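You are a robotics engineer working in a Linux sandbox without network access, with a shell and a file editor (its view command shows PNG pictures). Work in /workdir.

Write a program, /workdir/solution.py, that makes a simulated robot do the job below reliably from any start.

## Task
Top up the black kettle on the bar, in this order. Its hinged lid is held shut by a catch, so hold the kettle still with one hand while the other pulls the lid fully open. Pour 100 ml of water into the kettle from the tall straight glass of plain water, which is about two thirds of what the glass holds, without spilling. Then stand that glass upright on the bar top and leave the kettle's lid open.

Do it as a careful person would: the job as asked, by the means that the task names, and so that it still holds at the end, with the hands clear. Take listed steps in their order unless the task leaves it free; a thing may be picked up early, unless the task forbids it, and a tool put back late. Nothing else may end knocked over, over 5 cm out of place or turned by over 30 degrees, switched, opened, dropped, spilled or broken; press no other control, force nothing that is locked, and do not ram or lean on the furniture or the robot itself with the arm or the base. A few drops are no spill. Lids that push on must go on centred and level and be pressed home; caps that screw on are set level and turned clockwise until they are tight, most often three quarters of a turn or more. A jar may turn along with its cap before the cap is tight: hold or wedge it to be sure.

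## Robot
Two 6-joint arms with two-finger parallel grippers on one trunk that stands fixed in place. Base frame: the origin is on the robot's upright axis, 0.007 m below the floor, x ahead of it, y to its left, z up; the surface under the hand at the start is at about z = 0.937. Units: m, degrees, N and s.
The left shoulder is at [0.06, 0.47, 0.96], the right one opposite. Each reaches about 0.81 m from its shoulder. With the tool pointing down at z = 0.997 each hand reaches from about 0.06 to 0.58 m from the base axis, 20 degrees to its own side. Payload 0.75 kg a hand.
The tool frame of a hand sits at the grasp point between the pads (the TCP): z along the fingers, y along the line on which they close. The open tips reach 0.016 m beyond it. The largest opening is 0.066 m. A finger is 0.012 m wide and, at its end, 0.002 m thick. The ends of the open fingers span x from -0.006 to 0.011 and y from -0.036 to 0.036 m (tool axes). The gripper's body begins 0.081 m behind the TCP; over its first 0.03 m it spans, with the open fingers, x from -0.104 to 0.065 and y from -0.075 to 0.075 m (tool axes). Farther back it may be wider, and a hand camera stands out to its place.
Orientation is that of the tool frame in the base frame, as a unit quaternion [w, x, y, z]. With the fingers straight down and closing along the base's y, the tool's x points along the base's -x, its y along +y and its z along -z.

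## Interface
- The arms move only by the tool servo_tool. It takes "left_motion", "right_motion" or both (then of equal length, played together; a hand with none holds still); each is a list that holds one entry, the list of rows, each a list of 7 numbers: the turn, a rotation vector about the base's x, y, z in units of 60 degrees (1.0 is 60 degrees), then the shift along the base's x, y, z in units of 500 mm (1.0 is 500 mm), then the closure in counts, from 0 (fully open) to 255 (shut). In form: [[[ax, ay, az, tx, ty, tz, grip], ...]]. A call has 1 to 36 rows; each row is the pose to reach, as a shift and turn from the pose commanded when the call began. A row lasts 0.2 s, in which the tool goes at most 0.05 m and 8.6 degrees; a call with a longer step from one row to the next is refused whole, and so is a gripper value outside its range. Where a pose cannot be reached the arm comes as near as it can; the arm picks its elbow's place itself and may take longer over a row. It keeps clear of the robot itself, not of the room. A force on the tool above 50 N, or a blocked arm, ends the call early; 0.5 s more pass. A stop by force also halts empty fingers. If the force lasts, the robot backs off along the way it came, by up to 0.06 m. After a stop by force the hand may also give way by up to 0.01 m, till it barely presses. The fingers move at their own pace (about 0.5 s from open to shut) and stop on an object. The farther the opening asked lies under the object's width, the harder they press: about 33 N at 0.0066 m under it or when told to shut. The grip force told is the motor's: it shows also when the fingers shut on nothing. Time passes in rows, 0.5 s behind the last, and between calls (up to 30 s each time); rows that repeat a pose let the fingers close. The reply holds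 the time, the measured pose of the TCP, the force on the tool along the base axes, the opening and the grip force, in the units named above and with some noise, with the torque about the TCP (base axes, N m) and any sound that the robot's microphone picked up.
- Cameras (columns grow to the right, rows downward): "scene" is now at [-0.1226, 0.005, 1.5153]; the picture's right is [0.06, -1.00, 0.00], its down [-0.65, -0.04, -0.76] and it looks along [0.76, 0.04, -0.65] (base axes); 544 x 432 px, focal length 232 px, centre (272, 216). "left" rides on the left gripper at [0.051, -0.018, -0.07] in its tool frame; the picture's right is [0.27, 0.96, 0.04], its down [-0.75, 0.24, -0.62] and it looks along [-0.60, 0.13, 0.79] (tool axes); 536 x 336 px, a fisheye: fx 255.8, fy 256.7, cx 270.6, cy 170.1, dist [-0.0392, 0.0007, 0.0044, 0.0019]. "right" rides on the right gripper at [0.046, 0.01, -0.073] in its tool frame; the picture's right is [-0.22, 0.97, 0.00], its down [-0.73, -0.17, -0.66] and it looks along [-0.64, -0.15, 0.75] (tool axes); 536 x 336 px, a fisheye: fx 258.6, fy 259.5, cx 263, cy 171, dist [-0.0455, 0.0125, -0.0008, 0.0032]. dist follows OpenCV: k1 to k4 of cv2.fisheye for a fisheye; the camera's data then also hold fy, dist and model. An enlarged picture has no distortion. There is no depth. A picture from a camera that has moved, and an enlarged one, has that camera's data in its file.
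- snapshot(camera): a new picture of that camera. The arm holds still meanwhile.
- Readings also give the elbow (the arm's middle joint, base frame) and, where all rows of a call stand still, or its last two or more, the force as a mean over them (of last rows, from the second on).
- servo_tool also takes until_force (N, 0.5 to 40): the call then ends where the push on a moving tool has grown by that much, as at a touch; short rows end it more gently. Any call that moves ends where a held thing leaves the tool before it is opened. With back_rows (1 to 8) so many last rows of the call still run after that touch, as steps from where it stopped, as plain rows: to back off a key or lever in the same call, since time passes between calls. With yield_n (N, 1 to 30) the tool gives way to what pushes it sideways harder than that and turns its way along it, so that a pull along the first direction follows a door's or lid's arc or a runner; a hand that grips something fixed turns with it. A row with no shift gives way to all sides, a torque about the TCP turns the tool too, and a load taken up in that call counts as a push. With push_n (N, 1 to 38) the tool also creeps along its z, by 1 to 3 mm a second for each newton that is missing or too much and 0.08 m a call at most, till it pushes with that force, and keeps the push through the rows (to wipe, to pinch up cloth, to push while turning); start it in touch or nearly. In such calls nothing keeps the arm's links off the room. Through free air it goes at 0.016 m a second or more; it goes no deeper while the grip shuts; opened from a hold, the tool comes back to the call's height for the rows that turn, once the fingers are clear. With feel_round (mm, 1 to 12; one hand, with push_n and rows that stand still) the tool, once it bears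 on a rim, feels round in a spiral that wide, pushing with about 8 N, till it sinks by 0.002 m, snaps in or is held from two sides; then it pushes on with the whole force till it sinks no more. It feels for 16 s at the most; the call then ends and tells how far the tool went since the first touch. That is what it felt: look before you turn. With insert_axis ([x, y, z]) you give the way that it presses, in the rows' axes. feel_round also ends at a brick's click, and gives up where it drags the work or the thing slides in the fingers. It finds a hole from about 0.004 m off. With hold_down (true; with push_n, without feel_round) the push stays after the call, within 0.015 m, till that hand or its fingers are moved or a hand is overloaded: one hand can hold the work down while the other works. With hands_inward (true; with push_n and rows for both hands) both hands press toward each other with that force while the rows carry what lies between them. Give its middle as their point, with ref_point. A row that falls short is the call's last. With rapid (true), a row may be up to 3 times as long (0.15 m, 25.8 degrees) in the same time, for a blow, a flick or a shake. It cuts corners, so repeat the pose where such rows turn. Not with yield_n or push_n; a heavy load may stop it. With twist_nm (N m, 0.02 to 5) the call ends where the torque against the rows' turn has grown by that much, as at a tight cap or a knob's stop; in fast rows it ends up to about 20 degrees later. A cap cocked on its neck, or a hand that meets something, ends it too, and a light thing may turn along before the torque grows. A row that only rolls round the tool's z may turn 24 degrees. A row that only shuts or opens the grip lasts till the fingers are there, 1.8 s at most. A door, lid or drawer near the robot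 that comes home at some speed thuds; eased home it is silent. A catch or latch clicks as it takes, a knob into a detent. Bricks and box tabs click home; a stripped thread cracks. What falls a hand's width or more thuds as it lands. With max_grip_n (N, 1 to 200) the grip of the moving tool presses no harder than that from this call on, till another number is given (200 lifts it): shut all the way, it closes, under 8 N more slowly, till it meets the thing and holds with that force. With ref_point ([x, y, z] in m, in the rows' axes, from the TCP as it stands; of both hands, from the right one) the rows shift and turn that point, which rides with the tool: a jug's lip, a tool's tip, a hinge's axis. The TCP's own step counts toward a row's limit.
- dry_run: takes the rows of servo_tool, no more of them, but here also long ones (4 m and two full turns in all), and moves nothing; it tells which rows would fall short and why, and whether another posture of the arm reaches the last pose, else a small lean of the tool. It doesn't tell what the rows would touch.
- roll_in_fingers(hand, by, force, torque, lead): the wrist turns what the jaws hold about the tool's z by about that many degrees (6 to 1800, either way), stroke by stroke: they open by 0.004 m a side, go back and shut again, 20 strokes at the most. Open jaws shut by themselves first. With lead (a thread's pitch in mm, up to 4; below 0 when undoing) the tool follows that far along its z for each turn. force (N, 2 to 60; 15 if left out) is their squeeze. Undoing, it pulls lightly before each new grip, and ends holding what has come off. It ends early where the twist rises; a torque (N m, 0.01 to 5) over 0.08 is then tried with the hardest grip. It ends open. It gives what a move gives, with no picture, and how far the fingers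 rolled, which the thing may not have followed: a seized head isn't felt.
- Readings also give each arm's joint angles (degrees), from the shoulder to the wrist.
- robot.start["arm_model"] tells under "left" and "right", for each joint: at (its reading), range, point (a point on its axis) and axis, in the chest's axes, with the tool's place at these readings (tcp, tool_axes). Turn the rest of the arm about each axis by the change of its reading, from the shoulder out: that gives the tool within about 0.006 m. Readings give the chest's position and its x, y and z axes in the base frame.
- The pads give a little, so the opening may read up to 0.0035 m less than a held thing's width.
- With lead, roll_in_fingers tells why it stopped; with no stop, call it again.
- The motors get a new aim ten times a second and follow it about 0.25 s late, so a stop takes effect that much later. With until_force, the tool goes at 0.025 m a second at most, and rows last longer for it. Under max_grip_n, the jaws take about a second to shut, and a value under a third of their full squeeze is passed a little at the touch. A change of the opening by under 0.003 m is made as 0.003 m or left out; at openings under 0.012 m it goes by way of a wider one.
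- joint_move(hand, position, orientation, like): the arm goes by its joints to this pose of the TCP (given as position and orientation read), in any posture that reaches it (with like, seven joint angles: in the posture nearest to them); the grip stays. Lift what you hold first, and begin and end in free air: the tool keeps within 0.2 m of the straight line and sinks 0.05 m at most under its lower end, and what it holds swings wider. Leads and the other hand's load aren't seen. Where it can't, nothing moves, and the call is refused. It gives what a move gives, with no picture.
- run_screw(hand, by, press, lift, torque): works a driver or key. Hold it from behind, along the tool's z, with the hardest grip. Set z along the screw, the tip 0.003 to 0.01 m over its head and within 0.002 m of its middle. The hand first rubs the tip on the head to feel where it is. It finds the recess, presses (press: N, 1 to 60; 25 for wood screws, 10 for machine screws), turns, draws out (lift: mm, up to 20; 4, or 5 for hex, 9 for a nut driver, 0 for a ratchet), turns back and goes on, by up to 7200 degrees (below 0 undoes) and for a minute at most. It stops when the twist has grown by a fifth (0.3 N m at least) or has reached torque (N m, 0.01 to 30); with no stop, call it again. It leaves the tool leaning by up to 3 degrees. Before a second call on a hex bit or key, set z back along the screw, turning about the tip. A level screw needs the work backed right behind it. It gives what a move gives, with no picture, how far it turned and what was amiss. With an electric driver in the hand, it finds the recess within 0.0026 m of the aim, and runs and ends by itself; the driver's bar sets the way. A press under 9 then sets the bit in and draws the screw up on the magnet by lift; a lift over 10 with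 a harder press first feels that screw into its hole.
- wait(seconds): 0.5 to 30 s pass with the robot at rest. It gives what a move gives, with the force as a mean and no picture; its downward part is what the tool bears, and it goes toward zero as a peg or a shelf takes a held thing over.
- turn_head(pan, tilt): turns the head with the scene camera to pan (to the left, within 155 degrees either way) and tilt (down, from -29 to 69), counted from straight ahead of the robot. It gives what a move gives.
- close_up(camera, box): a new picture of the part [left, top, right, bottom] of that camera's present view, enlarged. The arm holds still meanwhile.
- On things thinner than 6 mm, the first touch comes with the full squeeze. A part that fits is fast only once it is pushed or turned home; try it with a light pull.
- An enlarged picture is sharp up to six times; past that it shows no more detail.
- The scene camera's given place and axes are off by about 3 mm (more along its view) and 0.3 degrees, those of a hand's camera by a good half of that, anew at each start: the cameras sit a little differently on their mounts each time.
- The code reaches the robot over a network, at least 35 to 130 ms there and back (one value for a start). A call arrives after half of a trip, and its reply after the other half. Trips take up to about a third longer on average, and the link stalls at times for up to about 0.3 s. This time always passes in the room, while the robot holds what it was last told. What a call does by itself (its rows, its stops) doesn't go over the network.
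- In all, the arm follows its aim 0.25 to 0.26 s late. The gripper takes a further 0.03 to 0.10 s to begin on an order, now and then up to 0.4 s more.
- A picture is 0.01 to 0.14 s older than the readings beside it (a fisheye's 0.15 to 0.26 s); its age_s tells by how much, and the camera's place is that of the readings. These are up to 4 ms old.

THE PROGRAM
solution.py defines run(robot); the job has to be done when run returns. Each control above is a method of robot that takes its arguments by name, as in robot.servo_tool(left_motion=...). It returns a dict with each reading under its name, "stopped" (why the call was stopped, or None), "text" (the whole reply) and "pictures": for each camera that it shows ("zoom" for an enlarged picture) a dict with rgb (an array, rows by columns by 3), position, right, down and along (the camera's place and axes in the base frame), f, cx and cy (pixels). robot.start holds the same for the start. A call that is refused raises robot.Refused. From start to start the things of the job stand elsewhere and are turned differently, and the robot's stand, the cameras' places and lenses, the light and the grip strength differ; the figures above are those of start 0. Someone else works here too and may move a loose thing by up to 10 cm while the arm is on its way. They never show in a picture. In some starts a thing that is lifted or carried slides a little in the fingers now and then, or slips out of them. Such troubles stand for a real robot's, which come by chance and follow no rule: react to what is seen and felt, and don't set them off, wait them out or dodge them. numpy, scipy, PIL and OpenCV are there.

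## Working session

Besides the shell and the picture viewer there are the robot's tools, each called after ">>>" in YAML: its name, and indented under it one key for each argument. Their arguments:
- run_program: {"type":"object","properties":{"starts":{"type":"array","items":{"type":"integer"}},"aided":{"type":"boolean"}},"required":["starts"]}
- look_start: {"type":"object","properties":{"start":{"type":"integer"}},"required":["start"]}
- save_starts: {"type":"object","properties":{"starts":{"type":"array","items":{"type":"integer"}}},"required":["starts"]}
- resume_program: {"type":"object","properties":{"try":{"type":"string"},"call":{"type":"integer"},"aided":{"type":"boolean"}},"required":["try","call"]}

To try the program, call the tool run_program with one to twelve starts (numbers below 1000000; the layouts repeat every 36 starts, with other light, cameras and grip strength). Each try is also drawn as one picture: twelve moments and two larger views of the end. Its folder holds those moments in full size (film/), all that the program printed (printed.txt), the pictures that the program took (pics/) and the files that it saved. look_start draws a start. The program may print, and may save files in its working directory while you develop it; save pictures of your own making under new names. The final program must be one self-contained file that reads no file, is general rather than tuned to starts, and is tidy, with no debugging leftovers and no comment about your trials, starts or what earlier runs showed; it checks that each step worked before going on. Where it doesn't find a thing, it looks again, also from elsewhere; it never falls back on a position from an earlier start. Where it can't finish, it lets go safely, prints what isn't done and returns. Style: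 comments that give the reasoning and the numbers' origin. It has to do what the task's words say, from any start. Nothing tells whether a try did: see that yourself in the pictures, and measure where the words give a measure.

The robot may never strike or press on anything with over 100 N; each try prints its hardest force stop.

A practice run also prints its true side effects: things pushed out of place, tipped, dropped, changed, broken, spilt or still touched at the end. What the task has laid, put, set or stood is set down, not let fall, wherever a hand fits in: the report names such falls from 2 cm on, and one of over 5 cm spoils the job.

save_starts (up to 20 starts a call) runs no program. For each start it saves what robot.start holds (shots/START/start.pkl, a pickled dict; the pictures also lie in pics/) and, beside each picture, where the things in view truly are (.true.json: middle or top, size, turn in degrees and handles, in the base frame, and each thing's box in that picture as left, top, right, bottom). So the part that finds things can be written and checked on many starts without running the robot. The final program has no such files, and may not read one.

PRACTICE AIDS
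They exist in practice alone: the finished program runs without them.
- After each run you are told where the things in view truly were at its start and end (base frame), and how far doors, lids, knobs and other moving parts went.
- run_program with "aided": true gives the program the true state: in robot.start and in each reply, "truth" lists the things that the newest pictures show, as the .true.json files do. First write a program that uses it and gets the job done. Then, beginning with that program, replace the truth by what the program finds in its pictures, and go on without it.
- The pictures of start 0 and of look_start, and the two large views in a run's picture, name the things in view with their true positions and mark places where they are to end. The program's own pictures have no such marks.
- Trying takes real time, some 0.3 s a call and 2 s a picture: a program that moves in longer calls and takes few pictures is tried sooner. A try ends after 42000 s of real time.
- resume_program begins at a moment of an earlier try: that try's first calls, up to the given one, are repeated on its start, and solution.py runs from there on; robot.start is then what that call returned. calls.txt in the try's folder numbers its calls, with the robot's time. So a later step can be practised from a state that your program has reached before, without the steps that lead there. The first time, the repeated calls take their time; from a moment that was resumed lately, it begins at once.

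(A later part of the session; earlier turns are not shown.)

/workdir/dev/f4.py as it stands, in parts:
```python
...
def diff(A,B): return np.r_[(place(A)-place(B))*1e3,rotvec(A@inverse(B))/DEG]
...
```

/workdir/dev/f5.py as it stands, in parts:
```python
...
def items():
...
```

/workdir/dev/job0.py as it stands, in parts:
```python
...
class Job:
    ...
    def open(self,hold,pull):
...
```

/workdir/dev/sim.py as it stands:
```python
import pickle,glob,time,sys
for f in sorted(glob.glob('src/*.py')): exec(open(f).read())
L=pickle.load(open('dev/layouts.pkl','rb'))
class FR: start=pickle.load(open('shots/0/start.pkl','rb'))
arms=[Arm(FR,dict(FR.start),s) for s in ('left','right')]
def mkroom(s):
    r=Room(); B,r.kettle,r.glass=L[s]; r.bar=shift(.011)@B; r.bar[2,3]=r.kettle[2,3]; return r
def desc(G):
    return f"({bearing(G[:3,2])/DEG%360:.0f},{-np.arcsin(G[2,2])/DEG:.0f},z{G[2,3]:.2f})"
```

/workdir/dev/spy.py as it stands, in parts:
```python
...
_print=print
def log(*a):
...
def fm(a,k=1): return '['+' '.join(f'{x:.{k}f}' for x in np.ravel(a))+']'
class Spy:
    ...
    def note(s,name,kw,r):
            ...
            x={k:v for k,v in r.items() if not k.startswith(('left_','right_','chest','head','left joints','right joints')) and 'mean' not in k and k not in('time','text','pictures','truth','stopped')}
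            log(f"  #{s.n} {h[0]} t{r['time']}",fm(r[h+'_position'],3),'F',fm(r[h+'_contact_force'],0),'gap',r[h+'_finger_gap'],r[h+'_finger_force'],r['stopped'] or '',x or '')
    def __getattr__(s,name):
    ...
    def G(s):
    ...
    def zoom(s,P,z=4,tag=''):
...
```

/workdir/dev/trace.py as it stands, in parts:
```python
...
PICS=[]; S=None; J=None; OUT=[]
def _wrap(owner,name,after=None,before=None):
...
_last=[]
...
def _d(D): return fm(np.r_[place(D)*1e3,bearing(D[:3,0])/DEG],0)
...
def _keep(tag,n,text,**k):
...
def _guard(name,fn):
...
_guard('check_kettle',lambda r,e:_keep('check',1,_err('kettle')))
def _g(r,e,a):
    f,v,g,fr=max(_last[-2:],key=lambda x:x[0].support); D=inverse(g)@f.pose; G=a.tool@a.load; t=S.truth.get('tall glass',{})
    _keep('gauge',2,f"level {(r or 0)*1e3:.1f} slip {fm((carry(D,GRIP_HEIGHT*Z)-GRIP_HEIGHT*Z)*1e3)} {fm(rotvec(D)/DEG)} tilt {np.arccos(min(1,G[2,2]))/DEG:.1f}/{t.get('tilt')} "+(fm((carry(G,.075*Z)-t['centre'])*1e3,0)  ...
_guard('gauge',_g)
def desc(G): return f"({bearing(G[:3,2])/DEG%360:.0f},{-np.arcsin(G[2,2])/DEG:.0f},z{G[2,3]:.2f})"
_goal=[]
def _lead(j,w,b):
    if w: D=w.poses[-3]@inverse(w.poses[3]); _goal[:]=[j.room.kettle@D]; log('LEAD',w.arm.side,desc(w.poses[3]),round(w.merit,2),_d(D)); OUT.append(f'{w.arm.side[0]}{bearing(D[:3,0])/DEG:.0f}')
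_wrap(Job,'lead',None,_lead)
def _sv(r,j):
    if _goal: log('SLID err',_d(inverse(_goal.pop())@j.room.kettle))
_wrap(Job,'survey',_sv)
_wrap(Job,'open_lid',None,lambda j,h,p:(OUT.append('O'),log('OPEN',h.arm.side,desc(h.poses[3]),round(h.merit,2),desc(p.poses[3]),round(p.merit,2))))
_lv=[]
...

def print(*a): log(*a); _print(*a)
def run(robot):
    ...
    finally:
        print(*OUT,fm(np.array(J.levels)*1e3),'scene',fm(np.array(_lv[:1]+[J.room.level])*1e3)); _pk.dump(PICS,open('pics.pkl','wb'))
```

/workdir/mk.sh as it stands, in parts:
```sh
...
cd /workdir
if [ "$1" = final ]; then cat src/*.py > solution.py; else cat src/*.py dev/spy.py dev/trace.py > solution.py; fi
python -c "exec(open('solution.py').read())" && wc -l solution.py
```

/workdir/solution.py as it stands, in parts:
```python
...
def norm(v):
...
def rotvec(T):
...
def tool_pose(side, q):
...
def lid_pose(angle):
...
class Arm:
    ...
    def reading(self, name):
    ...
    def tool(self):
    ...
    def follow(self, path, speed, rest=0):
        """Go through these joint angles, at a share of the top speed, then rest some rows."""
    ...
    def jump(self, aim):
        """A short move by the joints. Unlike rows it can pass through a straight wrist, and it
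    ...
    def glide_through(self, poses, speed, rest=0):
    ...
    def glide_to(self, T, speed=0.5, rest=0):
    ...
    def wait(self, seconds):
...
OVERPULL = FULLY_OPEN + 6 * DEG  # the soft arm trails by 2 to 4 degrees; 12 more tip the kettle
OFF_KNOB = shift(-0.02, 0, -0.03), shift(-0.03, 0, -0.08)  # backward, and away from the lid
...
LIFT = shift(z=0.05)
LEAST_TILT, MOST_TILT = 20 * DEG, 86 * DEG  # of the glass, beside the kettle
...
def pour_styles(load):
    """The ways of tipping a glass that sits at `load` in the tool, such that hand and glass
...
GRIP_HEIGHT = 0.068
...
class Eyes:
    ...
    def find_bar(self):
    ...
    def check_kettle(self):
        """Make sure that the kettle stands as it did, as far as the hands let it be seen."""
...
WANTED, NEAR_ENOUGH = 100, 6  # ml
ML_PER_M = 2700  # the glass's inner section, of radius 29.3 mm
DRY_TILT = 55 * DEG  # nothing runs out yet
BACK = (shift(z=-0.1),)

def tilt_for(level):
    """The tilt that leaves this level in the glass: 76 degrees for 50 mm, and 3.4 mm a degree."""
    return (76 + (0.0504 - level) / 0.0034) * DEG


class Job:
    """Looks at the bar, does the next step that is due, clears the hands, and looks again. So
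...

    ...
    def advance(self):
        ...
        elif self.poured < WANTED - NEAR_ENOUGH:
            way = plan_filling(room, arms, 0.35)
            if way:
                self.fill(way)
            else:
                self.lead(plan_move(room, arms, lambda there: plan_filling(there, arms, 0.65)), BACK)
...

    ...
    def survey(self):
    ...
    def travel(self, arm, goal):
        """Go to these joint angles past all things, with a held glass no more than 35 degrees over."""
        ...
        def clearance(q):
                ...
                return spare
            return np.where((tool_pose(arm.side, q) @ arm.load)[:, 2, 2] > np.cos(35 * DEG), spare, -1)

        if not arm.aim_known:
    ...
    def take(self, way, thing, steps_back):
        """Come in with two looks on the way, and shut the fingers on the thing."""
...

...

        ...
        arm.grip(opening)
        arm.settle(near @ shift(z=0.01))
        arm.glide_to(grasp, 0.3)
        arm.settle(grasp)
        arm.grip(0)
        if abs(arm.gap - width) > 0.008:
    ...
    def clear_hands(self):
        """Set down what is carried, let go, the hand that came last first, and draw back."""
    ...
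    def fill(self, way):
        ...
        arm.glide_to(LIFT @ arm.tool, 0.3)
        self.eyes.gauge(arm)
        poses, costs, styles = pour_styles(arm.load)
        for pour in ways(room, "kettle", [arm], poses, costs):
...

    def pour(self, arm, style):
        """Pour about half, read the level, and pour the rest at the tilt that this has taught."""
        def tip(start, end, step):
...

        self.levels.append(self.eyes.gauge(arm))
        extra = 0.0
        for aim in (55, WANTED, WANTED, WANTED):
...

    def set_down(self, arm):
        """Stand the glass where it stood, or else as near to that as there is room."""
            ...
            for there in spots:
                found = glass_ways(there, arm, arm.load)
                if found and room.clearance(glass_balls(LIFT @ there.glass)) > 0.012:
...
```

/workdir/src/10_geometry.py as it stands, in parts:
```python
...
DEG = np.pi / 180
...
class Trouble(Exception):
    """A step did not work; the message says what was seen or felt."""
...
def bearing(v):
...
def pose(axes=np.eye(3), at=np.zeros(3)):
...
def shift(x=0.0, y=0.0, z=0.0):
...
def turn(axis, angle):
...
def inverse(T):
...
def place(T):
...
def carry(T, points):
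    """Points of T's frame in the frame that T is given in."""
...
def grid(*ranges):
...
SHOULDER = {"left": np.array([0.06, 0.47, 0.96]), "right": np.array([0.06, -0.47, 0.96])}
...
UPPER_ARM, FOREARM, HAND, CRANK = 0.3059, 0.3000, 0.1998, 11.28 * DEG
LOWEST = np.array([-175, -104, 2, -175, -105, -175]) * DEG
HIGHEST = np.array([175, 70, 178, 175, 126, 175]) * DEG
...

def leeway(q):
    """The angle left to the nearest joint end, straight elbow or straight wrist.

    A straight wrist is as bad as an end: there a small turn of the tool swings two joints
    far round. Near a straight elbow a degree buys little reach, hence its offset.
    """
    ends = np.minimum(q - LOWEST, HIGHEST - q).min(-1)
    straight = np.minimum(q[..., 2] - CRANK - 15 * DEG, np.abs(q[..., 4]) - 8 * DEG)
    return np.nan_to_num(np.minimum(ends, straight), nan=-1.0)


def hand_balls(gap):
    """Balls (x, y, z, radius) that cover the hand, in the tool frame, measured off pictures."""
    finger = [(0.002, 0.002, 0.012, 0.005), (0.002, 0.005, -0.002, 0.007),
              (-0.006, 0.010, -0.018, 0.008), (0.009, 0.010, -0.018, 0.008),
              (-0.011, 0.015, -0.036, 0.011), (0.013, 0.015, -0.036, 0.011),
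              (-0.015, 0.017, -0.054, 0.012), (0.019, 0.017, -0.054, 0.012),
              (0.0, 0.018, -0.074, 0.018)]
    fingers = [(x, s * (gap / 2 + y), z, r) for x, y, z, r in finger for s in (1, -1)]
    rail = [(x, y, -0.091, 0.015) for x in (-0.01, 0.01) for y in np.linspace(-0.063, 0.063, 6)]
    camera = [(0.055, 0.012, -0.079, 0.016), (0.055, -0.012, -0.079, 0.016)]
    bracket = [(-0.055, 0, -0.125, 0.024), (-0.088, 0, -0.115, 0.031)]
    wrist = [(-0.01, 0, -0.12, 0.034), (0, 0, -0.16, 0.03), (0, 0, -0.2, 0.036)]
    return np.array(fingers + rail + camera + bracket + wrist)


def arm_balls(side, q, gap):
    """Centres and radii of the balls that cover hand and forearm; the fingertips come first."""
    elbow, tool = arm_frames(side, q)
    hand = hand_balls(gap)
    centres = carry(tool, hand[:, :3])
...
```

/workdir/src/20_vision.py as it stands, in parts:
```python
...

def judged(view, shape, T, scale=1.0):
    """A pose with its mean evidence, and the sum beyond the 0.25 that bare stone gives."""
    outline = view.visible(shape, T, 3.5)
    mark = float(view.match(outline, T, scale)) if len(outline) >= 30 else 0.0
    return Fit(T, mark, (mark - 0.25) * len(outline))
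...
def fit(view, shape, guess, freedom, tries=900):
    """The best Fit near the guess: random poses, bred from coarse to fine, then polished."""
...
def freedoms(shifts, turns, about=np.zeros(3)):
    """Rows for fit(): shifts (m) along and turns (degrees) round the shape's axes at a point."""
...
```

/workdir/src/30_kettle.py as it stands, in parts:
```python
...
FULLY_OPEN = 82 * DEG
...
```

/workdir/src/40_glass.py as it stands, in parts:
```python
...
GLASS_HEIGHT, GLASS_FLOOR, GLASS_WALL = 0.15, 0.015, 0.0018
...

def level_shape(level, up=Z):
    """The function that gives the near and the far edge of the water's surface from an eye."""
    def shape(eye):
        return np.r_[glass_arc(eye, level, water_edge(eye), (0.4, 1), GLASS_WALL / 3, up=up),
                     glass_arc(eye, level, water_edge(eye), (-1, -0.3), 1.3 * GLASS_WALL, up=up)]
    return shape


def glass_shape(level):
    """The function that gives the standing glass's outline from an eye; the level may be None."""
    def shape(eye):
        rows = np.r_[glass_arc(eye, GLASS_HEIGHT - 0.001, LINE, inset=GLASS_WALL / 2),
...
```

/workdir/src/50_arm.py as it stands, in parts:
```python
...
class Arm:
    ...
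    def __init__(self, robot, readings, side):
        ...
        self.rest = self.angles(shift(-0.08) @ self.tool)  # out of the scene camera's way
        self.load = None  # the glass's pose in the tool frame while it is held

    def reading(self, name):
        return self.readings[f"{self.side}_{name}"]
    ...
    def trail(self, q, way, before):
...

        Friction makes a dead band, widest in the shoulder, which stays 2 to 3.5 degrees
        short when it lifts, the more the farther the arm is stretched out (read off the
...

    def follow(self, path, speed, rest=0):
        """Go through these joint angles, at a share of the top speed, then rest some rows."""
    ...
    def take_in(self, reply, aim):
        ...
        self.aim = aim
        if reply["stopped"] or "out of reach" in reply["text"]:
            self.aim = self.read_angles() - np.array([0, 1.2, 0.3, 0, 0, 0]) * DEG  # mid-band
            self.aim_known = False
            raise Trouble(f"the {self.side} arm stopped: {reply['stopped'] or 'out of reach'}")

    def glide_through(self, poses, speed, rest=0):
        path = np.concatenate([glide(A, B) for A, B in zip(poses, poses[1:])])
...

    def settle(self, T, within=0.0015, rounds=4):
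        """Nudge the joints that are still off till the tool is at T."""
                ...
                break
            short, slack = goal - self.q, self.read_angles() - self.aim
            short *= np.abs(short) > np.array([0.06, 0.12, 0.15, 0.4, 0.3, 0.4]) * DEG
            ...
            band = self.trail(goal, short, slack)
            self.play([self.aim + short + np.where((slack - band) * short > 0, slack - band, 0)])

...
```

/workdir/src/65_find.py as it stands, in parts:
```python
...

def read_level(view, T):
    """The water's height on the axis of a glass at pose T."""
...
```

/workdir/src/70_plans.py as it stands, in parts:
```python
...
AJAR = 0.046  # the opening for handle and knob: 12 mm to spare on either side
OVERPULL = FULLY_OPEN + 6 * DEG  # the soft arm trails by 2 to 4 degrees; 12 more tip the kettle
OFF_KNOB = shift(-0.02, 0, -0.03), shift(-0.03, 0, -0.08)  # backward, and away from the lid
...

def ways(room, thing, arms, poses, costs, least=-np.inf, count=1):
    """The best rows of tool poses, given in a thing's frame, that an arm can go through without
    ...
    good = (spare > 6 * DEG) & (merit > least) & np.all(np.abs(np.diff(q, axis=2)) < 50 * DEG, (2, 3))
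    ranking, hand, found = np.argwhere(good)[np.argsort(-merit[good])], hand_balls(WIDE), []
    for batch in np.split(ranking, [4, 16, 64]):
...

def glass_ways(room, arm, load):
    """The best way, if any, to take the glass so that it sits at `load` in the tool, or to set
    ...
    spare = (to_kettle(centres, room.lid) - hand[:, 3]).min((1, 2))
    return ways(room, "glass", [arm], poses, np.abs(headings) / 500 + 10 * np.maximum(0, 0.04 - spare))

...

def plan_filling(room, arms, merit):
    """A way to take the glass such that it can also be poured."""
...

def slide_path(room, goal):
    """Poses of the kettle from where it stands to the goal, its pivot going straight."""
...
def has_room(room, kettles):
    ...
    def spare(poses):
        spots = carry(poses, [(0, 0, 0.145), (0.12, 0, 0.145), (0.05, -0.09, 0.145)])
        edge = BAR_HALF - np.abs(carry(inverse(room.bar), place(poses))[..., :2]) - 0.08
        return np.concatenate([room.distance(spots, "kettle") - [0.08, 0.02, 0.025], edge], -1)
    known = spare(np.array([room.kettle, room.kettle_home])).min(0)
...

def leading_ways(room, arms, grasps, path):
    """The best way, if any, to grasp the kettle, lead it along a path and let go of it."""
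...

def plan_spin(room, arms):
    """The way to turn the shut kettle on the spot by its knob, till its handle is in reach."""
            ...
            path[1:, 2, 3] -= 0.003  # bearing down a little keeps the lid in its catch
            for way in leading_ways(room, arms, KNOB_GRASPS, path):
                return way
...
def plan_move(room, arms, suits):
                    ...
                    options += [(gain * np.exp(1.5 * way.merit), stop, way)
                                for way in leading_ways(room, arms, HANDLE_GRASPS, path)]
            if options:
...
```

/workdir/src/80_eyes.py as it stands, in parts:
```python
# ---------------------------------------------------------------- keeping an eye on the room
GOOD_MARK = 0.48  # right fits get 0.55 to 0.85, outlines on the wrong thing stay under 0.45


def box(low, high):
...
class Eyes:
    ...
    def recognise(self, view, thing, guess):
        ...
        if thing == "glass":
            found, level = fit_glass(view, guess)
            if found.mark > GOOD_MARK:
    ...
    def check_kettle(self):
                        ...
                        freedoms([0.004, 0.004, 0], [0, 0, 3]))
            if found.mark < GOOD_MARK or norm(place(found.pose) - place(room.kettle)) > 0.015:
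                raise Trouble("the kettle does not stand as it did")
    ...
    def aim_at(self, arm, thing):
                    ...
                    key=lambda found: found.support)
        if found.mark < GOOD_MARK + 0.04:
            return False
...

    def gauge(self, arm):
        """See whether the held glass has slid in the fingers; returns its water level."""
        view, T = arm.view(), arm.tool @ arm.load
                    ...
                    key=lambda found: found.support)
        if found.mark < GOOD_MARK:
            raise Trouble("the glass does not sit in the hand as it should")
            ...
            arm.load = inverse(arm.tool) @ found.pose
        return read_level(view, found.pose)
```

View /workdir/pics/a.png

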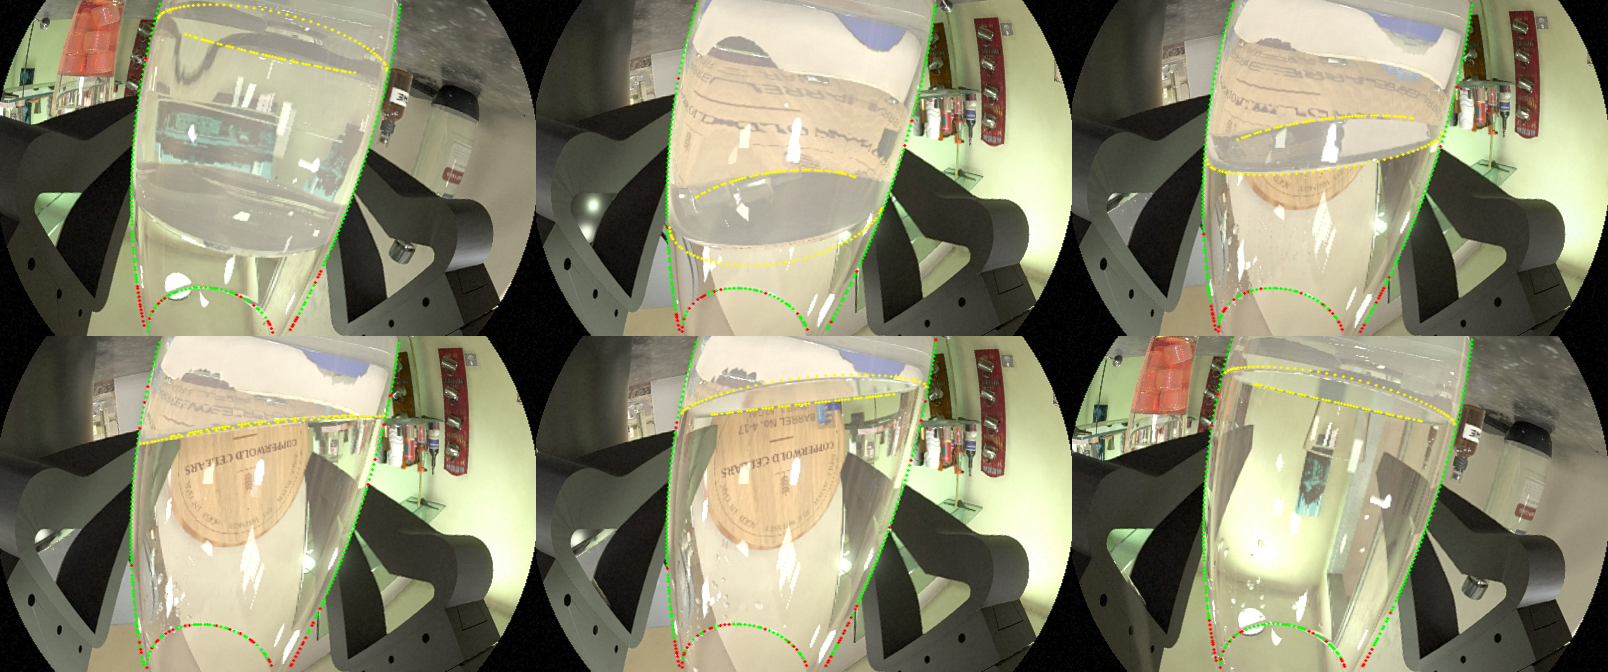

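```bash
cd /workdir && cp -r src src_v1 && cat > dev/ed.py <<'E'
import glob
def rep(f,a,b):
    f=glob.glob(f'/workdir/src/{f}*')[0] if f[0].isdigit() else '/workdir/'+f
    s=open(f).read(); assert s.count(a)==1,(f,s.count(a),a[:60]); open(f,'w').write(s.replace(a,b))
def cut(f,a,z,b):
    """replace from a up to (not including) z"""
    f=glob.glob(f'/workdir/src/{f}*')[0] if f[0].isdigit() else '/workdir/'+f
    s=open(f).read(); assert s.count(a)==1,(f,s.count(a),a[:60]); i=s.index(a); j=s.index(z,i+1) if z else len(s); open(f,'w').write(s[:i]+b+s[j:])
E
cat > /tmp/e.py <<'E'
exec(open('dev/ed.py').read())
cut('10','def leeway(q):','def hand_balls','''def leeway(q):
    """The angle left to the nearest joint end, straight wrist or straight elbow.

    At a straight wrist a small turn of the tool swings two joints far round. Near a straight
    elbow the joints' friction reads as a force of 22 N / sin(fold), and 50 N stop the arm.
    """
    ends = np.minimum(q - LOWEST, HIGHEST - q).min(-1)
    straight = np.minimum(q[..., 2] - CRANK - 28 * DEG, np.abs(q[..., 4]) - 8 * DEG)
    return np.nan_to_num(np.minimum(ends, straight), nan=-1.0)


def moments(q):
    """The moments (N m) on the shoulder of the arm's own weight and of a full glass in the
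    hand. The masses are estimates: upper arm 0.8, forearm 0.74, hand 0.71 and glass 0.42 kg."""
    lean, slope = q[..., 1] + CRANK, q[..., 1] + q[..., 2]
    outward = np.sin(slope) * np.cos(q[..., 4]) + np.cos(slope) * np.sin(q[..., 4]) * np.cos(q[..., 3])
    spans = np.stack([UPPER_ARM * np.sin(lean), FOREARM * np.sin(slope), HAND * outward], -1)
    return spans @ [20.0, 11.5, 3.6], spans @ [4.1, 4.1, 3.7]


def burden(q):
    """How hard it is to carry the glass at these joint angles; 1 is as much as is asked of an arm.

    The shoulder's motor stalls when it has to lift about 11.8 N m, and with the glass the
    friction reads as 28 N / sin(fold). Both limits leave room for a heavier glass.
    """
    return np.maximum(sum(moments(q)) / 10.6, 28 / 38 / np.sin(np.minimum(q[..., 2] - CRANK, 90 * DEG)))


''')
rep('50',"        self.load = None  # the glass's pose in the tool frame while it is held\n",
"        self.load = None  # the glass's pose in the tool frame while it is held\n        self.strength = 1.0  # the burden that it is trusted with\n")
cut('50','        Friction makes a dead band','    def follow','''        Friction makes a dead band, widest in the shoulder, where it grows with the moment
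        that is lifted. The degrees were read off the joints in free air.
        """
        own, held = np.array(moments(q)) * [1, self.load is not None]
        rising = np.array([-0.2, 0.25 + 0.2 * held, -0.25 + 0.08 * held, -0.2, -0.15, -0.1]) * DEG
        falling = np.array([0.15, 1.6 + 0.18 * own + 0.3 * held, 0.95 + 0.08 * held, 0.1, 0.25, 0.1]) * DEG
        return np.where(way > 0.03 * DEG, rising, np.where(way < -0.03 * DEG, falling, before))

''')
cut('50','        if reply["stopped"] or','    def glide_through','''        if reply["stopped"] or "out of reach" in reply["text"]:
            self.aim, self.aim_known = self.read_angles(), False
            raise Trouble(reply["stopped"] or f"the {self.side} hand fell short")

''')
cut('50','    def settle(','            short, slack','''    def settle(self, T, within=0.004):
        """Nudge the joints till the tool is at T, within so much along each of its axes. What is
        near enough is left alone, since a joint that turns back has to cross its dead band."""
        for _ in range(4):
            miss = carry(inverse(T), place(self.tool))
            if np.all(np.abs(miss) < within):
                break
            goal = self.angles(T @ shift(*(miss * (np.abs(miss) < within))))
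''')
rep('50','''            self.play([self.aim + short + np.where((slack - band) * short > 0, slack - band, 0)])''',
'''            self.play([self.aim + short + 0.9 * np.where((slack - band) * short > 0, slack - band, 0)])''')
# level
cut('40','def level_shape','def glass_shape','''def level_shape(level, up=Z):
    """The function that gives the near and the far edge of the water's surface from an eye.
    From below, the far edge is seen through the water, which bends the rays, so it is left out."""
    def shape(eye):
        near = glass_arc(eye, level, water_edge(eye), (0.4, 1), GLASS_WALL / 3, up=up)
        far = glass_arc(eye, level, water_edge(eye), (-1, -0.3), 1.3 * GLASS_WALL, up=up)
        return np.r_[near, far] if (eye - level * Z) @ up > -0.003 else near
    return shape


''')
cut('65','def read_level',None,'''def read_level(view, T, expected):
    """The water's height on the axis of a glass at pose T. Things behind the glass draw edges
    too, so a height 1 cm from the expected one has to fit better by 0.04."""
    return max(np.arange(GLASS_FLOOR + 0.005, 0.1, 0.0003),
               key=lambda level: judged(view, level_shape(level, T[2, :3]), T, 1.4, 8).mark
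               - 0.04 * ((level - expected) / 0.01) ** 2)


def fit_glass(view, guess, level):
    """The standing glass's best Fit near a place, and its water level, near the given one."""
    freedom = freedoms([0.008, 0.008, 0.001], 0)
    spot = fit(view, glass_shape(None), guess, freedom, 400).pose
    level = read_level(view, spot, level)
    return fit(view, glass_shape(level), spot, freedom / 3, 200), level


''')
rep('20','def judged(view, shape, T, scale=1.0):','def judged(view, shape, T, scale=1.0, fewest=30):')
rep('20','len(outline) >= 30 else','len(outline) >= fewest else')
rep('80','fit_glass(view, guess)','fit_glass(view, guess, room.level)')
rep('80','''    def gauge(self, arm):
        """See whether the held glass has slid in the fingers; returns its water level."""''','''    def check_load(self, arm):
        """See whether the held glass has slid in the fingers; returns the View and its pose."""''')
rep('80','''        return read_level(view, found.pose)
''','''        return view, found.pose
''')
rep('80',"outlines on the wrong thing stay under 0.45\n","outlines on the wrong thing stay under 0.45\nFAIR_MARK = 0.42  # enough where a thing is expected, and dark hands blur its outline\n")
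rep('80','if found.mark < GOOD_MARK or norm','if found.mark < FAIR_MARK or norm')
rep('80','if found.mark < GOOD_MARK + 0.04:','if found.mark < GOOD_MARK:')
# plans
rep('70','OVERPULL = FULLY_OPEN + 6 * DEG  # the soft arm trails by 2 to 4 degrees; 12 more tip the kettle','OVERPULL = FULLY_OPEN + 3 * DEG  # from 75 degrees on the lid stays open; at 94 the kettle tips')
cut('70','def ways(','    ranking, hand','''def ways(room, thing, arms, poses, costs, least=-np.inf, count=1, laden=0):
    """The best rows of tool poses, given in a thing's frame, that an arm can go through without
    a jump and 12 mm clear of all else. In the last `laden` poses it bears the glass."""
    postures, tools = [(arm, bend) for arm in arms for bend in (1, -1)], getattr(room, thing) @ poses
    q = np.array([arm.angles(tools, bend) for arm, bend in postures])
    spare = leeway(q).min(-1)
    merit = np.minimum((spare + 4 * DEG) / (18 * DEG), 1) - costs
    if laden:
        share = burden(q[:, :, -laden:]).max(-1) / [[arm.strength] for arm, _ in postures]
        merit -= np.where(share < 1, 2 * np.maximum(0, share - 0.9), np.inf)
    good = (spare > 6 * DEG) & (merit > least) & np.all(np.abs(np.diff(q, axis=2)) < 50 * DEG, (2, 3))
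''')
rep('70','''    return ways(room, "glass", [arm], poses, np.abs(headings) / 500 + 10 * np.maximum(0, 0.04 - spare))''',
'''    costs = np.abs(headings) / 1000 + 10 * np.maximum(0, 0.04 - spare)
    return ways(room, "glass", [arm], poses, costs, laden=2 * lifting)''')
rep('70','def glass_ways(room, arm, load):','def glass_ways(room, arm, load, lifting=True):')
cut('70','def plan_filling','def slide_path','''def glass_grasps():
    """For sliding the glass over the bar: low, so that it does not tip; the fingertips reach
    farthest, but hold it less well."""
    heading, pitch, depth = grid(np.arange(0, 360, 10), [16, 26], [0.004, 0.022])
    grasps = aimed(np.outer(np.where(pitch < 20, 0.064, 0.05), Z), heading, pitch) @ shift(z=depth)
    return coming_in(grasps, 0.08), 0.1 * (pitch < 20) + 0.2 * (depth < 0.01)


def plan_draw(room, arm, load):
    """The shortest way, if any, to slide the glass to where this arm can lift it with ease."""
    toward = bearing(SHOULDER[arm.side] - place(room.glass))
    for length, angle in zip(*grid(np.arange(0.05, 0.3, 0.025), np.array([0, 25, -25, 50, -50]) * DEG)):
        offsets = np.outer(np.linspace(0, length, 5), turn(Z, toward + angle)[:3, 0])
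        path = pose(at=offsets) @ room.glass
        spare = room.distance(carry(path, np.outer([0.07, 0.14], Z)), "glass").min(1)
        if spare.min() > min(0.065, spare[0] - 0.002) and from_edge(room, path[-1]).min() > 0.08:
            if any(way.merit > 0.8 for way in glass_ways(room.but(glass=path[-1]), arm, load)):
                for way in leading_ways(room, "glass", [arm], glass_grasps(), path):
                    return way
    return None


def plan_filling(room, arms, merit):
    """A way to take the glass such that it can also be poured, or else one that draws it nearer
    for that. Returns the way and whether it is the former."""
    able = [(arm, load) for load, pours in zip(LOADS, POURS) for arm in arms
            if ways(room.but(carried=True), "kettle", [arm], *pours, merit, laden=5)]
    for arm, load in able:
        for way in glass_ways(room, arm, load):
            return way, True
    for arm, load in able:
        way = plan_draw(room, arm, load)
        if way:
            return way, False
    return None


def from_edge(room, poses):
    """How far these poses are from the bar's long and its short edges."""
    return BAR_HALF - np.abs(carry(inverse(room.bar), place(poses))[..., :2])


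''')
rep('70','''        edge = BAR_HALF - np.abs(carry(inverse(room.bar), place(poses))[..., :2]) - 0.08
        return np.concatenate([room.distance(spots, "kettle") - [0.08, 0.02, 0.025], edge], -1)''',
'''        return np.c_[room.distance(spots, "kettle") - [0.08, 0.02, 0.025], from_edge(room, poses) - 0.08]''')
cut('70','def leading_ways','def plan_spin','''def leading_ways(room, thing, arms, grasps, path):
    """The best way, if any, to grasp a thing, lead it along a path and let go of it."""
    moves, (entries, costs) = inverse(getattr(room, thing)) @ path, grasps
    poses = np.concatenate([entries, moves[1:] @ entries[:, -1:], moves[-1] @ entries[:, 2:0:-1]], 1)
    return ways(room, thing, arms, poses, costs)


''')
rep('70','leading_ways(room, arms, KNOB_GRASPS','leading_ways(room, "kettle", arms, KNOB_GRASPS')
rep('70','leading_ways(room, arms, HANDLE_GRASPS','leading_ways(room, "kettle", arms, HANDLE_GRASPS')
E
python /tmp/e.py && cat > dev/p2.py <<'E'
exec(open('dev/sim.py').read())
f=lambda D:f"({D[0,3]*100:.0f},{D[1,3]*100:.0f},{bearing(D[:3,0])/DEG:.0f})"
def lead(r,way,o,tag,th='kettle'):
    D=way.poses[-3]@inverse(way.poses[3]); D[2,3]=0; setattr(r,th,getattr(r,th)@D); o.append(f"{tag}{way.arm.side[0]}{f(D)}{way.merit:.1f}")
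def play(r):
    o=[]; r.kettle_home=r.kettle
    for i in range(12):
        tag=''
        if r.lid==0:
            if plan_opening(r,arms,.5): r.lid=FULLY_OPEN; o.append('O'); continue
            elif not ways(r,'kettle',arms,*HANDLE_GRASPS): w=plan_spin(r,arms); tag='spin'
            else: w=plan_move(r,arms,lambda r:plan_opening(r,arms,.7))
        elif 'P' not in o:
            w=plan_filling(r,arms,.4)
            if w and w[1]: o+=['P',w[0].arm.side[0]]; continue
            if w: lead(r,w[0],o,'G','glass'); continue
            w=plan_move(r,arms,lambda r:plan_filling(r,arms,.65))
        elif r.astray(r.kettle)>.6: w=plan_move(r,arms,lambda t:t.astray(t.kettle)<min(.85,r.astray(r.kettle)-.15)); tag='h'
        else: return o+[round(r.astray(r.kettle),1)]
        if not w: return o+['FAIL',round(r.astray(r.kettle),2)]
        lead(r,w,o,tag)
    return o+['FAIL long']
def one(s):
    r=mkroom(s); t=time.process_time(); o=play(r); return ' '.join(map(str,[s,*o,f'{time.process_time()-t:.0f}s']))
if __name__=='__main__':
    import multiprocessing as mp
    for x in mp.Pool(2).imap(one,[int(a) for a in sys.argv[1:]] or list(L)): print(x,flush=True)
E
OMP_NUM_THREADS=1 OPENBLAS_NUM_THREADS=1 python dev/p2.py
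```

```text
0 O l(-1,-0,45)1.0 Gl(-0,10,0)0.9 P l hl(1,-1,-45)1.0 0.0 3s
1 l(-1,2,30)-0.4 O r(3,6,105)0.8 r(-4,-7,60)1.0 P l hr(7,-0,-75)1.0 hr(-5,4,-75)0.9 hl(-1,-2,-30)0.8 0.5 58s
2 r(-2,-1,-105)0.1 r(-3,-1,-60)1.0 O r(-6,-11,105)0.8 r(-4,-1,0)0.9 Gl(-11,6,-0)0.7 P l hr(18,-9,15)0.9 hr(-1,2,30)0.7 0.5 29s
3 O r(-1,-4,30)1.0 P l hr(2,3,-30)1.0 0.0 6s
4 l(-2,1,105)0.9 O l(-1,-5,-90)0.9 Gl(-8,10,-0)0.7 P l hl(-3,-0,-15)0.2 0.0 5s
5 spinr(-0,-0,-45)0.9 r(-6,-5,-105)0.8 r(-1,-3,-45)1.0 O r(1,4,60)0.8 r(-4,4,90)0.8 Gr(-6,-8,0)0.8 P r hr(-1,2,30)0.2 FAIL 0.74 11s
6 r(1,5,-105)0.6 r(-1,-2,-30)1.0 O r(-3,-4,45)1.0 P l hr(11,1,90)0.6 0.0 9s
7 O l(-3,-0,-0)1.0 Gr(-15,-0,0)0.6 P r hr(3,0,-0)0.7 0.0 4s
8 r(-3,-1,-15)1.0 O r(-3,0,15)1.0 P l hr(6,-0,0)1.0 0.0 2s
9 r(-2,-3,-60)1.0 O r(7,-24,105)1.0 Gl(-14,6,-0)0.4 P l hr(29,1,-45)1.0 0.0 77s
10 r(-5,-0,-60)1.0 O r(-1,-1,60)1.0 P l hr(6,0,-0)1.0 0.0 5s
11 r(-0,-1,-15)1.0 O r(-3,1,30)1.0 P l hr(3,-2,-15)1.0 0.0 5s
12 r(-2,-3,-60)1.0 O r(7,7,105)0.9 Gr(-10,-11,-0)0.4 P r hr(-1,10,-45)0.9 0.0 5s
13 r(-4,-4,-90)1.0 O r(-4,4,90)0.9 r(-1,3,45)0.6 Gr(-4,-6,-0)0.9 P r hr(-1,-3,-45)0.6 0.0 5s
14 O r(11,9,135)0.3 Gl(-4,3,-0)0.9 P l hr(-1,9,-105)0.9 hl(-6,1,-30)0.9 0.0 87s
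15 O l(8,-13,-90)0.9 l(-1,-2,-30)0.2 Gl(-18,8,-0)0.6 P l hl(-3,0,30)-0.3 hl(-9,-2,75)0.1 hl(-6,-1,15)1.0 0.0 45s
16 r(-1,5,-90)0.7 r(-0,-1,-15)1.0 O Gl(-11,6,-0)0.7 P l hr(5,3,90)0.8 0.5 4s
17 r(-4,-4,-90)0.6 r(-1,-2,-30)1.0 O r(-1,3,45)1.0 P l hr(-3,4,75)0.6 0.0 7s
18 r(-4,-4,-90)0.8 O r(-7,-17,90)1.0 Gl(-5,1,-0)0.9 P l hr(21,-3,-0)1.0 0.0 16s
19 r(-0,-1,-15)1.0 O P l 0.5 2s
20 l(-3,1,75)0.7 O l(4,-2,-60)0.9 l(-1,-3,-45)0.1 P l hl(1,-1,30)0.1 0.0 74s
21 r(-0,-1,-15)1.0 O P l 0.5 2s
22 r(27,4,15)1.0 O r(-24,2,-15)1.0 Gr(-7,1,-0)0.9 P r hr(-3,0,0)1.0 0.0 13s
23 O r(-2,-6,60)1.0 Gl(-9,5,-0)0.9 P l hr(6,1,-60)1.0 0.0 6s
24 O l(4,-6,-60)1.0 Gr(-3,-7,0)0.9 P r hl(-8,-0,60)1.0 0.0 4s
25 O r(5,1,90)1.0 r(2,2,30)0.8 Gr(-8,-10,0)0.3 P r hr(-5,-4,-105)0.8 hr(-9,1,-15)1.0 0.0 9s
26 r(-3,-4,-75)0.9 O P l hr(-3,4,75)0.9 0.0 4s
27 r(-2,-3,-60)1.0 O P l hr(-2,3,60)1.0 0.0 3s
28 r(1,-0,-60)1.0 O r(-5,-2,60)1.0 Gl(-5,1,-0)0.9 P l hr(3,-3,-0)1.0 0.0 4s
29 O r(-3,4,75)0.8 r(-10,-11,60)1.0 P l hr(14,-4,-75)1.0 hr(-2,-3,-60)1.0 0.0 180s
30 l(-2,3,60)0.1 l(-1,3,45)1.0 O l(2,-4,-45)1.0 l(-1,-3,-45)0.1 l(0,1,-30)0.1 P l hl(1,-5,15)0.1 0.0 92s
31 r(-1,5,-90)0.8 r(-0,-1,-15)1.0 O P l hr(4,3,105)0.9 0.0 6s
32 r(-1,-4,-90)0.3 r(-1,-2,-30)1.0 O r(-4,-0,75)1.0 P l hr(2,-0,30)0.8 0.5 7s
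33 r(-1,0,-45)1.0 O P l hr(1,1,45)1.0 0.0 5s
34 l(-2,0,60)1.0 O l(8,-7,-90)0.8 P l hl(-5,-8,30)0.7 0.0 140s
35 r(-0,-1,-15)1.0 O r(-3,0,15)1.0 Gl(-7,0,0)0.9 P l hr(3,0,-0)1.0 0.0 6s
```

```bash
cd /workdir && cat > /tmp/e.py <<'E'
exec(open('dev/ed.py').read())
cut('90','def tilt_for','class Job','''def tilt_for(level):
    """The tilt that leaves this level in the glass: 76 degrees for 50 mm, and 3.4 mm a degree."""
    return (76 + (0.0504 - level) / 0.0034) * DEG


''')
rep('90','''            way = plan_filling(room, arms, 0.35)
            if way:
                self.fill(way)
''','''            way, liftable = plan_filling(room, arms, 0.35) or (None, False)
            if liftable:
                self.fill(way)
            elif way:
                self.lead(way, BACK, "glass")
''')
rep('90','''            return np.where((tool_pose(arm.side, q) @ arm.load)[:, 2, 2] > np.cos(35 * DEG), spare, -1)
''','''            upright = (tool_pose(arm.side, q) @ arm.load)[:, 2, 2] > np.cos(35 * DEG)
            borne = burden(q) < max(arm.strength, burden(arm.q), burden(goal)) + 0.02
            return np.where(upright & borne, spare, -1)
''')
rep('90','''        arm.settle(near @ shift(z=0.01))
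        arm.glide_to(grasp, 0.3)
        arm.settle(grasp)
''','''        within = np.array([0.002, 0.002, 0.002] if steps_back is OFF_KNOB else [0.004, 0.001, 0.004])
        arm.settle(near @ shift(z=0.01), within * [1, 1, 2])
        arm.glide_to(grasp, 0.3)
        arm.settle(grasp, within)
''')
cut('90','    def lead(','    def pour(','''    def lead(self, way, steps_back, thing="kettle"):
        """Slide a thing over the bar along a way."""
        if not way:
            raise Trouble("there is no way to bring the kettle within the hands' reach")
        self.take(way, thing, steps_back)
        tools = getattr(self.room, thing) @ way.poses[3:-2]
        way.arm.glide_through(tools, 0.15 if thing == "glass" else 0.3)
        way.arm.settle(tools[-1])
        if thing == "glass":
            self.room.glass = tools[-1] @ inverse(way.poses[3])

    def open_lid(self, hold, pull):
        self.take(hold, "kettle", BACK)
        self.take(pull, "kettle", OFF_KNOB)
        tools = self.room.kettle @ lid_pose(np.linspace(0, OVERPULL, 40)) @ pull.poses[3]
        pull.arm.glide_through(tools, 0.3)

    def fill(self, way):
        room, arm = self.room, way.arm
        self.take(way, "glass", BACK)
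        heading, grasp = turn(Z, bearing(way.poses[3][:3, 2])), arm.tool
        arm.load, room.glass, room.carried = inverse(way.poses[3]) @ heading, room.glass @ heading, True
        arm.glide_to(shift(z=0.025) @ grasp, 0.2)
        arm.glide_to(LIFT @ grasp, 0.2)
        self.eyes.check_load(arm)
        poses, costs, styles = pour_styles(arm.load)
        for pour in ways(room, "kettle", [arm], poses, costs, laden=5):
            self.travel(arm, pour.q[0])
            return self.pour(arm, styles[pour.index])
        raise Trouble("the glass cannot be tipped over the kettle as it sits in the hand")

''')
cut('90','        self.levels.append(self.eyes.gauge(arm))\n        extra','    def set_down','''        def gauge(expected):
            arm.wait(1.5)  # till the water is still
            self.room.level = read_level(*self.eyes.check_load(arm), expected)
            self.levels.append(self.room.level)

        gauge(self.room.level)
        extra = 0.0
        for aim in (55, WANTED, WANTED, WANTED):
            if self.poured < aim - NEAR_ENOUGH:
                self.eyes.check_kettle()
                level = self.levels[0] - aim / ML_PER_M
                tilt = min(tilt_for(level) + extra, MOST_TILT)
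                tip(LEAST_TILT, DRY_TILT, 3 * DEG)
                self.eyes.check_load(arm)
                tip(DRY_TILT, tilt, 1 * DEG)
                arm.wait(4)  # till the stream has dried up
                tip(tilt, LEAST_TILT, 3 * DEG)
                gauge(level)
                extra = tilt - tilt_for(self.room.level)

''')
rep('90','            self.eyes.gauge(arm)\n            room.glass','            self.eyes.check_load(arm)\n            room.glass')
rep('90','glass_ways(there, arm, arm.load)','glass_ways(there, arm, arm.load, False)')
# trace
cut('dev/trace.py','def _g(r,e,a):','def desc','''def _g(r,e,a):
    f,v,g,fr=max(_last[-2:],key=lambda x:x[0].support); D=inverse(g)@f.pose; G=a.tool@a.load; t=S.truth.get('tall glass',{})
    _keep('gauge',2,f"slip {fm((carry(D,GRIP_HEIGHT*Z)-GRIP_HEIGHT*Z)*1e3)} {fm(rotvec(D)/DEG)} tilt {np.arccos(min(1,G[2,2]))/DEG:.1f}/{t.get('tilt')} "+(fm((carry(G,.075*Z)-t['centre'])*1e3,0) if t else '')+f' burden {burden(a.q):.2f}',side=a.side)
_guard('check_load',_g)
def _rl(r,v,T,e):
    if J.room.carried: PICS[-1]['level']=r; log(f'LEVEL {r*1e3:.1f} expected {e*1e3:.1f}')
_wrap(globals(),'read_level',_rl)
MOVES=[]
def _pl(r,a,aims,**k):
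    if len(aims): MOVES.append((a.side,a.read_angles(),np.array(aims[-8:]),a.load is not None,a.closure,a.reading('contact_force')))
_wrap(Arm,'play',_pl)
''')
cut('dev/trace.py','def _lead(','_wrap(Job,\'lead\'','''def _lead(j,w,b,th='kettle'):
    if w:
        D=w.poses[-3]@inverse(w.poses[3]); _goal[:]=[(th,getattr(j.room,th)@D)]; log('LEAD',th,w.arm.side,desc(w.poses[3]),round(w.merit,2),_d(D))
        OUT.append(f'{w.arm.side[0]}{bearing(D[:3,0])/DEG:.0f}' if th=='kettle' else 'G'+w.arm.side[0])
''')
rep('dev/trace.py',"    if _goal: log('SLID err',_d(inverse(_goal.pop())@j.room.kettle))","    if _goal: th,T=_goal.pop(); log('SLID err',_d(inverse(T)@getattr(j.room,th)))")
rep('dev/trace.py',"_wrap(Job,'open_lid',None,","_wrap(Job,'open_lid',lambda r,j,h,p:S.truth and S.zoom(carry(j.room.kettle,.2*Z),4,'pulled'),")
rep('dev/trace.py',"def print(*a): log(*a); _print(*a)","def print(*a): log(*a); _print(*[str(x)[:100] if str(x).startswith('Trouble') else x for x in a])")
rep('dev/trace.py',"_pk.dump(PICS,open('pics.pkl','wb'))","_pk.dump(PICS,open('pics.pkl','wb')); _pk.dump(MOVES,open('moves.pkl','wb'))")
rep('dev/spy.py',"r['stopped'] or '',x or '')","(r['stopped'] or '')[:90],{k:v for k,v in x.items() if k!='stops so far'} or '')")
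E
python /tmp/e.py && cat > dev/t10.py <<'E'
def run(robot):
    J=Job(robot); J.eyes.find_bar(); J.clear_hands(); J.survey(); a=J.arms[0]
    way=glass_ways(J.room,a,LOADS[0])[0]; J.take(way,'glass',BACK)
    heading = turn(Z, bearing(way.poses[3][:3, 2])); a.load=inverse(way.poses[3]) @ heading; J.room.carried=True
    a.glide_to(LIFT@a.tool,.3); o=[]
    def at(r): return a.angles(aimed(SHOULDER['left']+[r*np.cos(-.45),r*np.sin(-.45),.19],-.45/DEG,18),np.sign(a.q[4]))
    def post(fold):
        lean=68*DEG-fold/2; return np.array([-.45,lean-CRANK,fold+CRANK,0,112*DEG-lean-fold+1e-3,0])
    J.travel(a,post(64*DEG))
    for fold in np.array([64,56,50,44,38,32,26,18])*DEG:
        try:
            b=post(fold)+np.array([0,3,0,0,-3*0,0])*DEG; a.follow(np.linspace(a.q,b,5)[1:],.3); l0=(a.read_angles()-a.aim)[1:3]/DEG
            q0=a.read_angles(); a.play(list(np.linspace(a.aim,q0+np.array([0,-6,0,0,0,0])*DEG-[0,0,.5*DEG,0,0,0],9)[1:])); l1=(a.read_angles()-a.aim)[1]/DEG
            t=f'{fold/DEG:.0f}:M{sum(moments(q0)):.1f} {l0[0]:.1f}/{l1:.1f} '; o.append(t)
            if l1>5.7: break
            a.play(list(np.linspace(a.aim,a.aim+np.array([0,-1.5,3,0,0,0])*DEG,5)[1:]))
            o[-1]+=f'e{l0[1]:.1f}/{(a.read_angles()-a.aim)[2]/DEG:.1f} F{norm(np.array(a.reading("contact_force"))):.0f}'
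        except Trouble as e: o.append('STOP'); a.jump(a.aim)
    print(' | '.join(o))
E
cat src/*.py dev/spy.py dev/t10.py > solution.py
```

```text
(no output)
```

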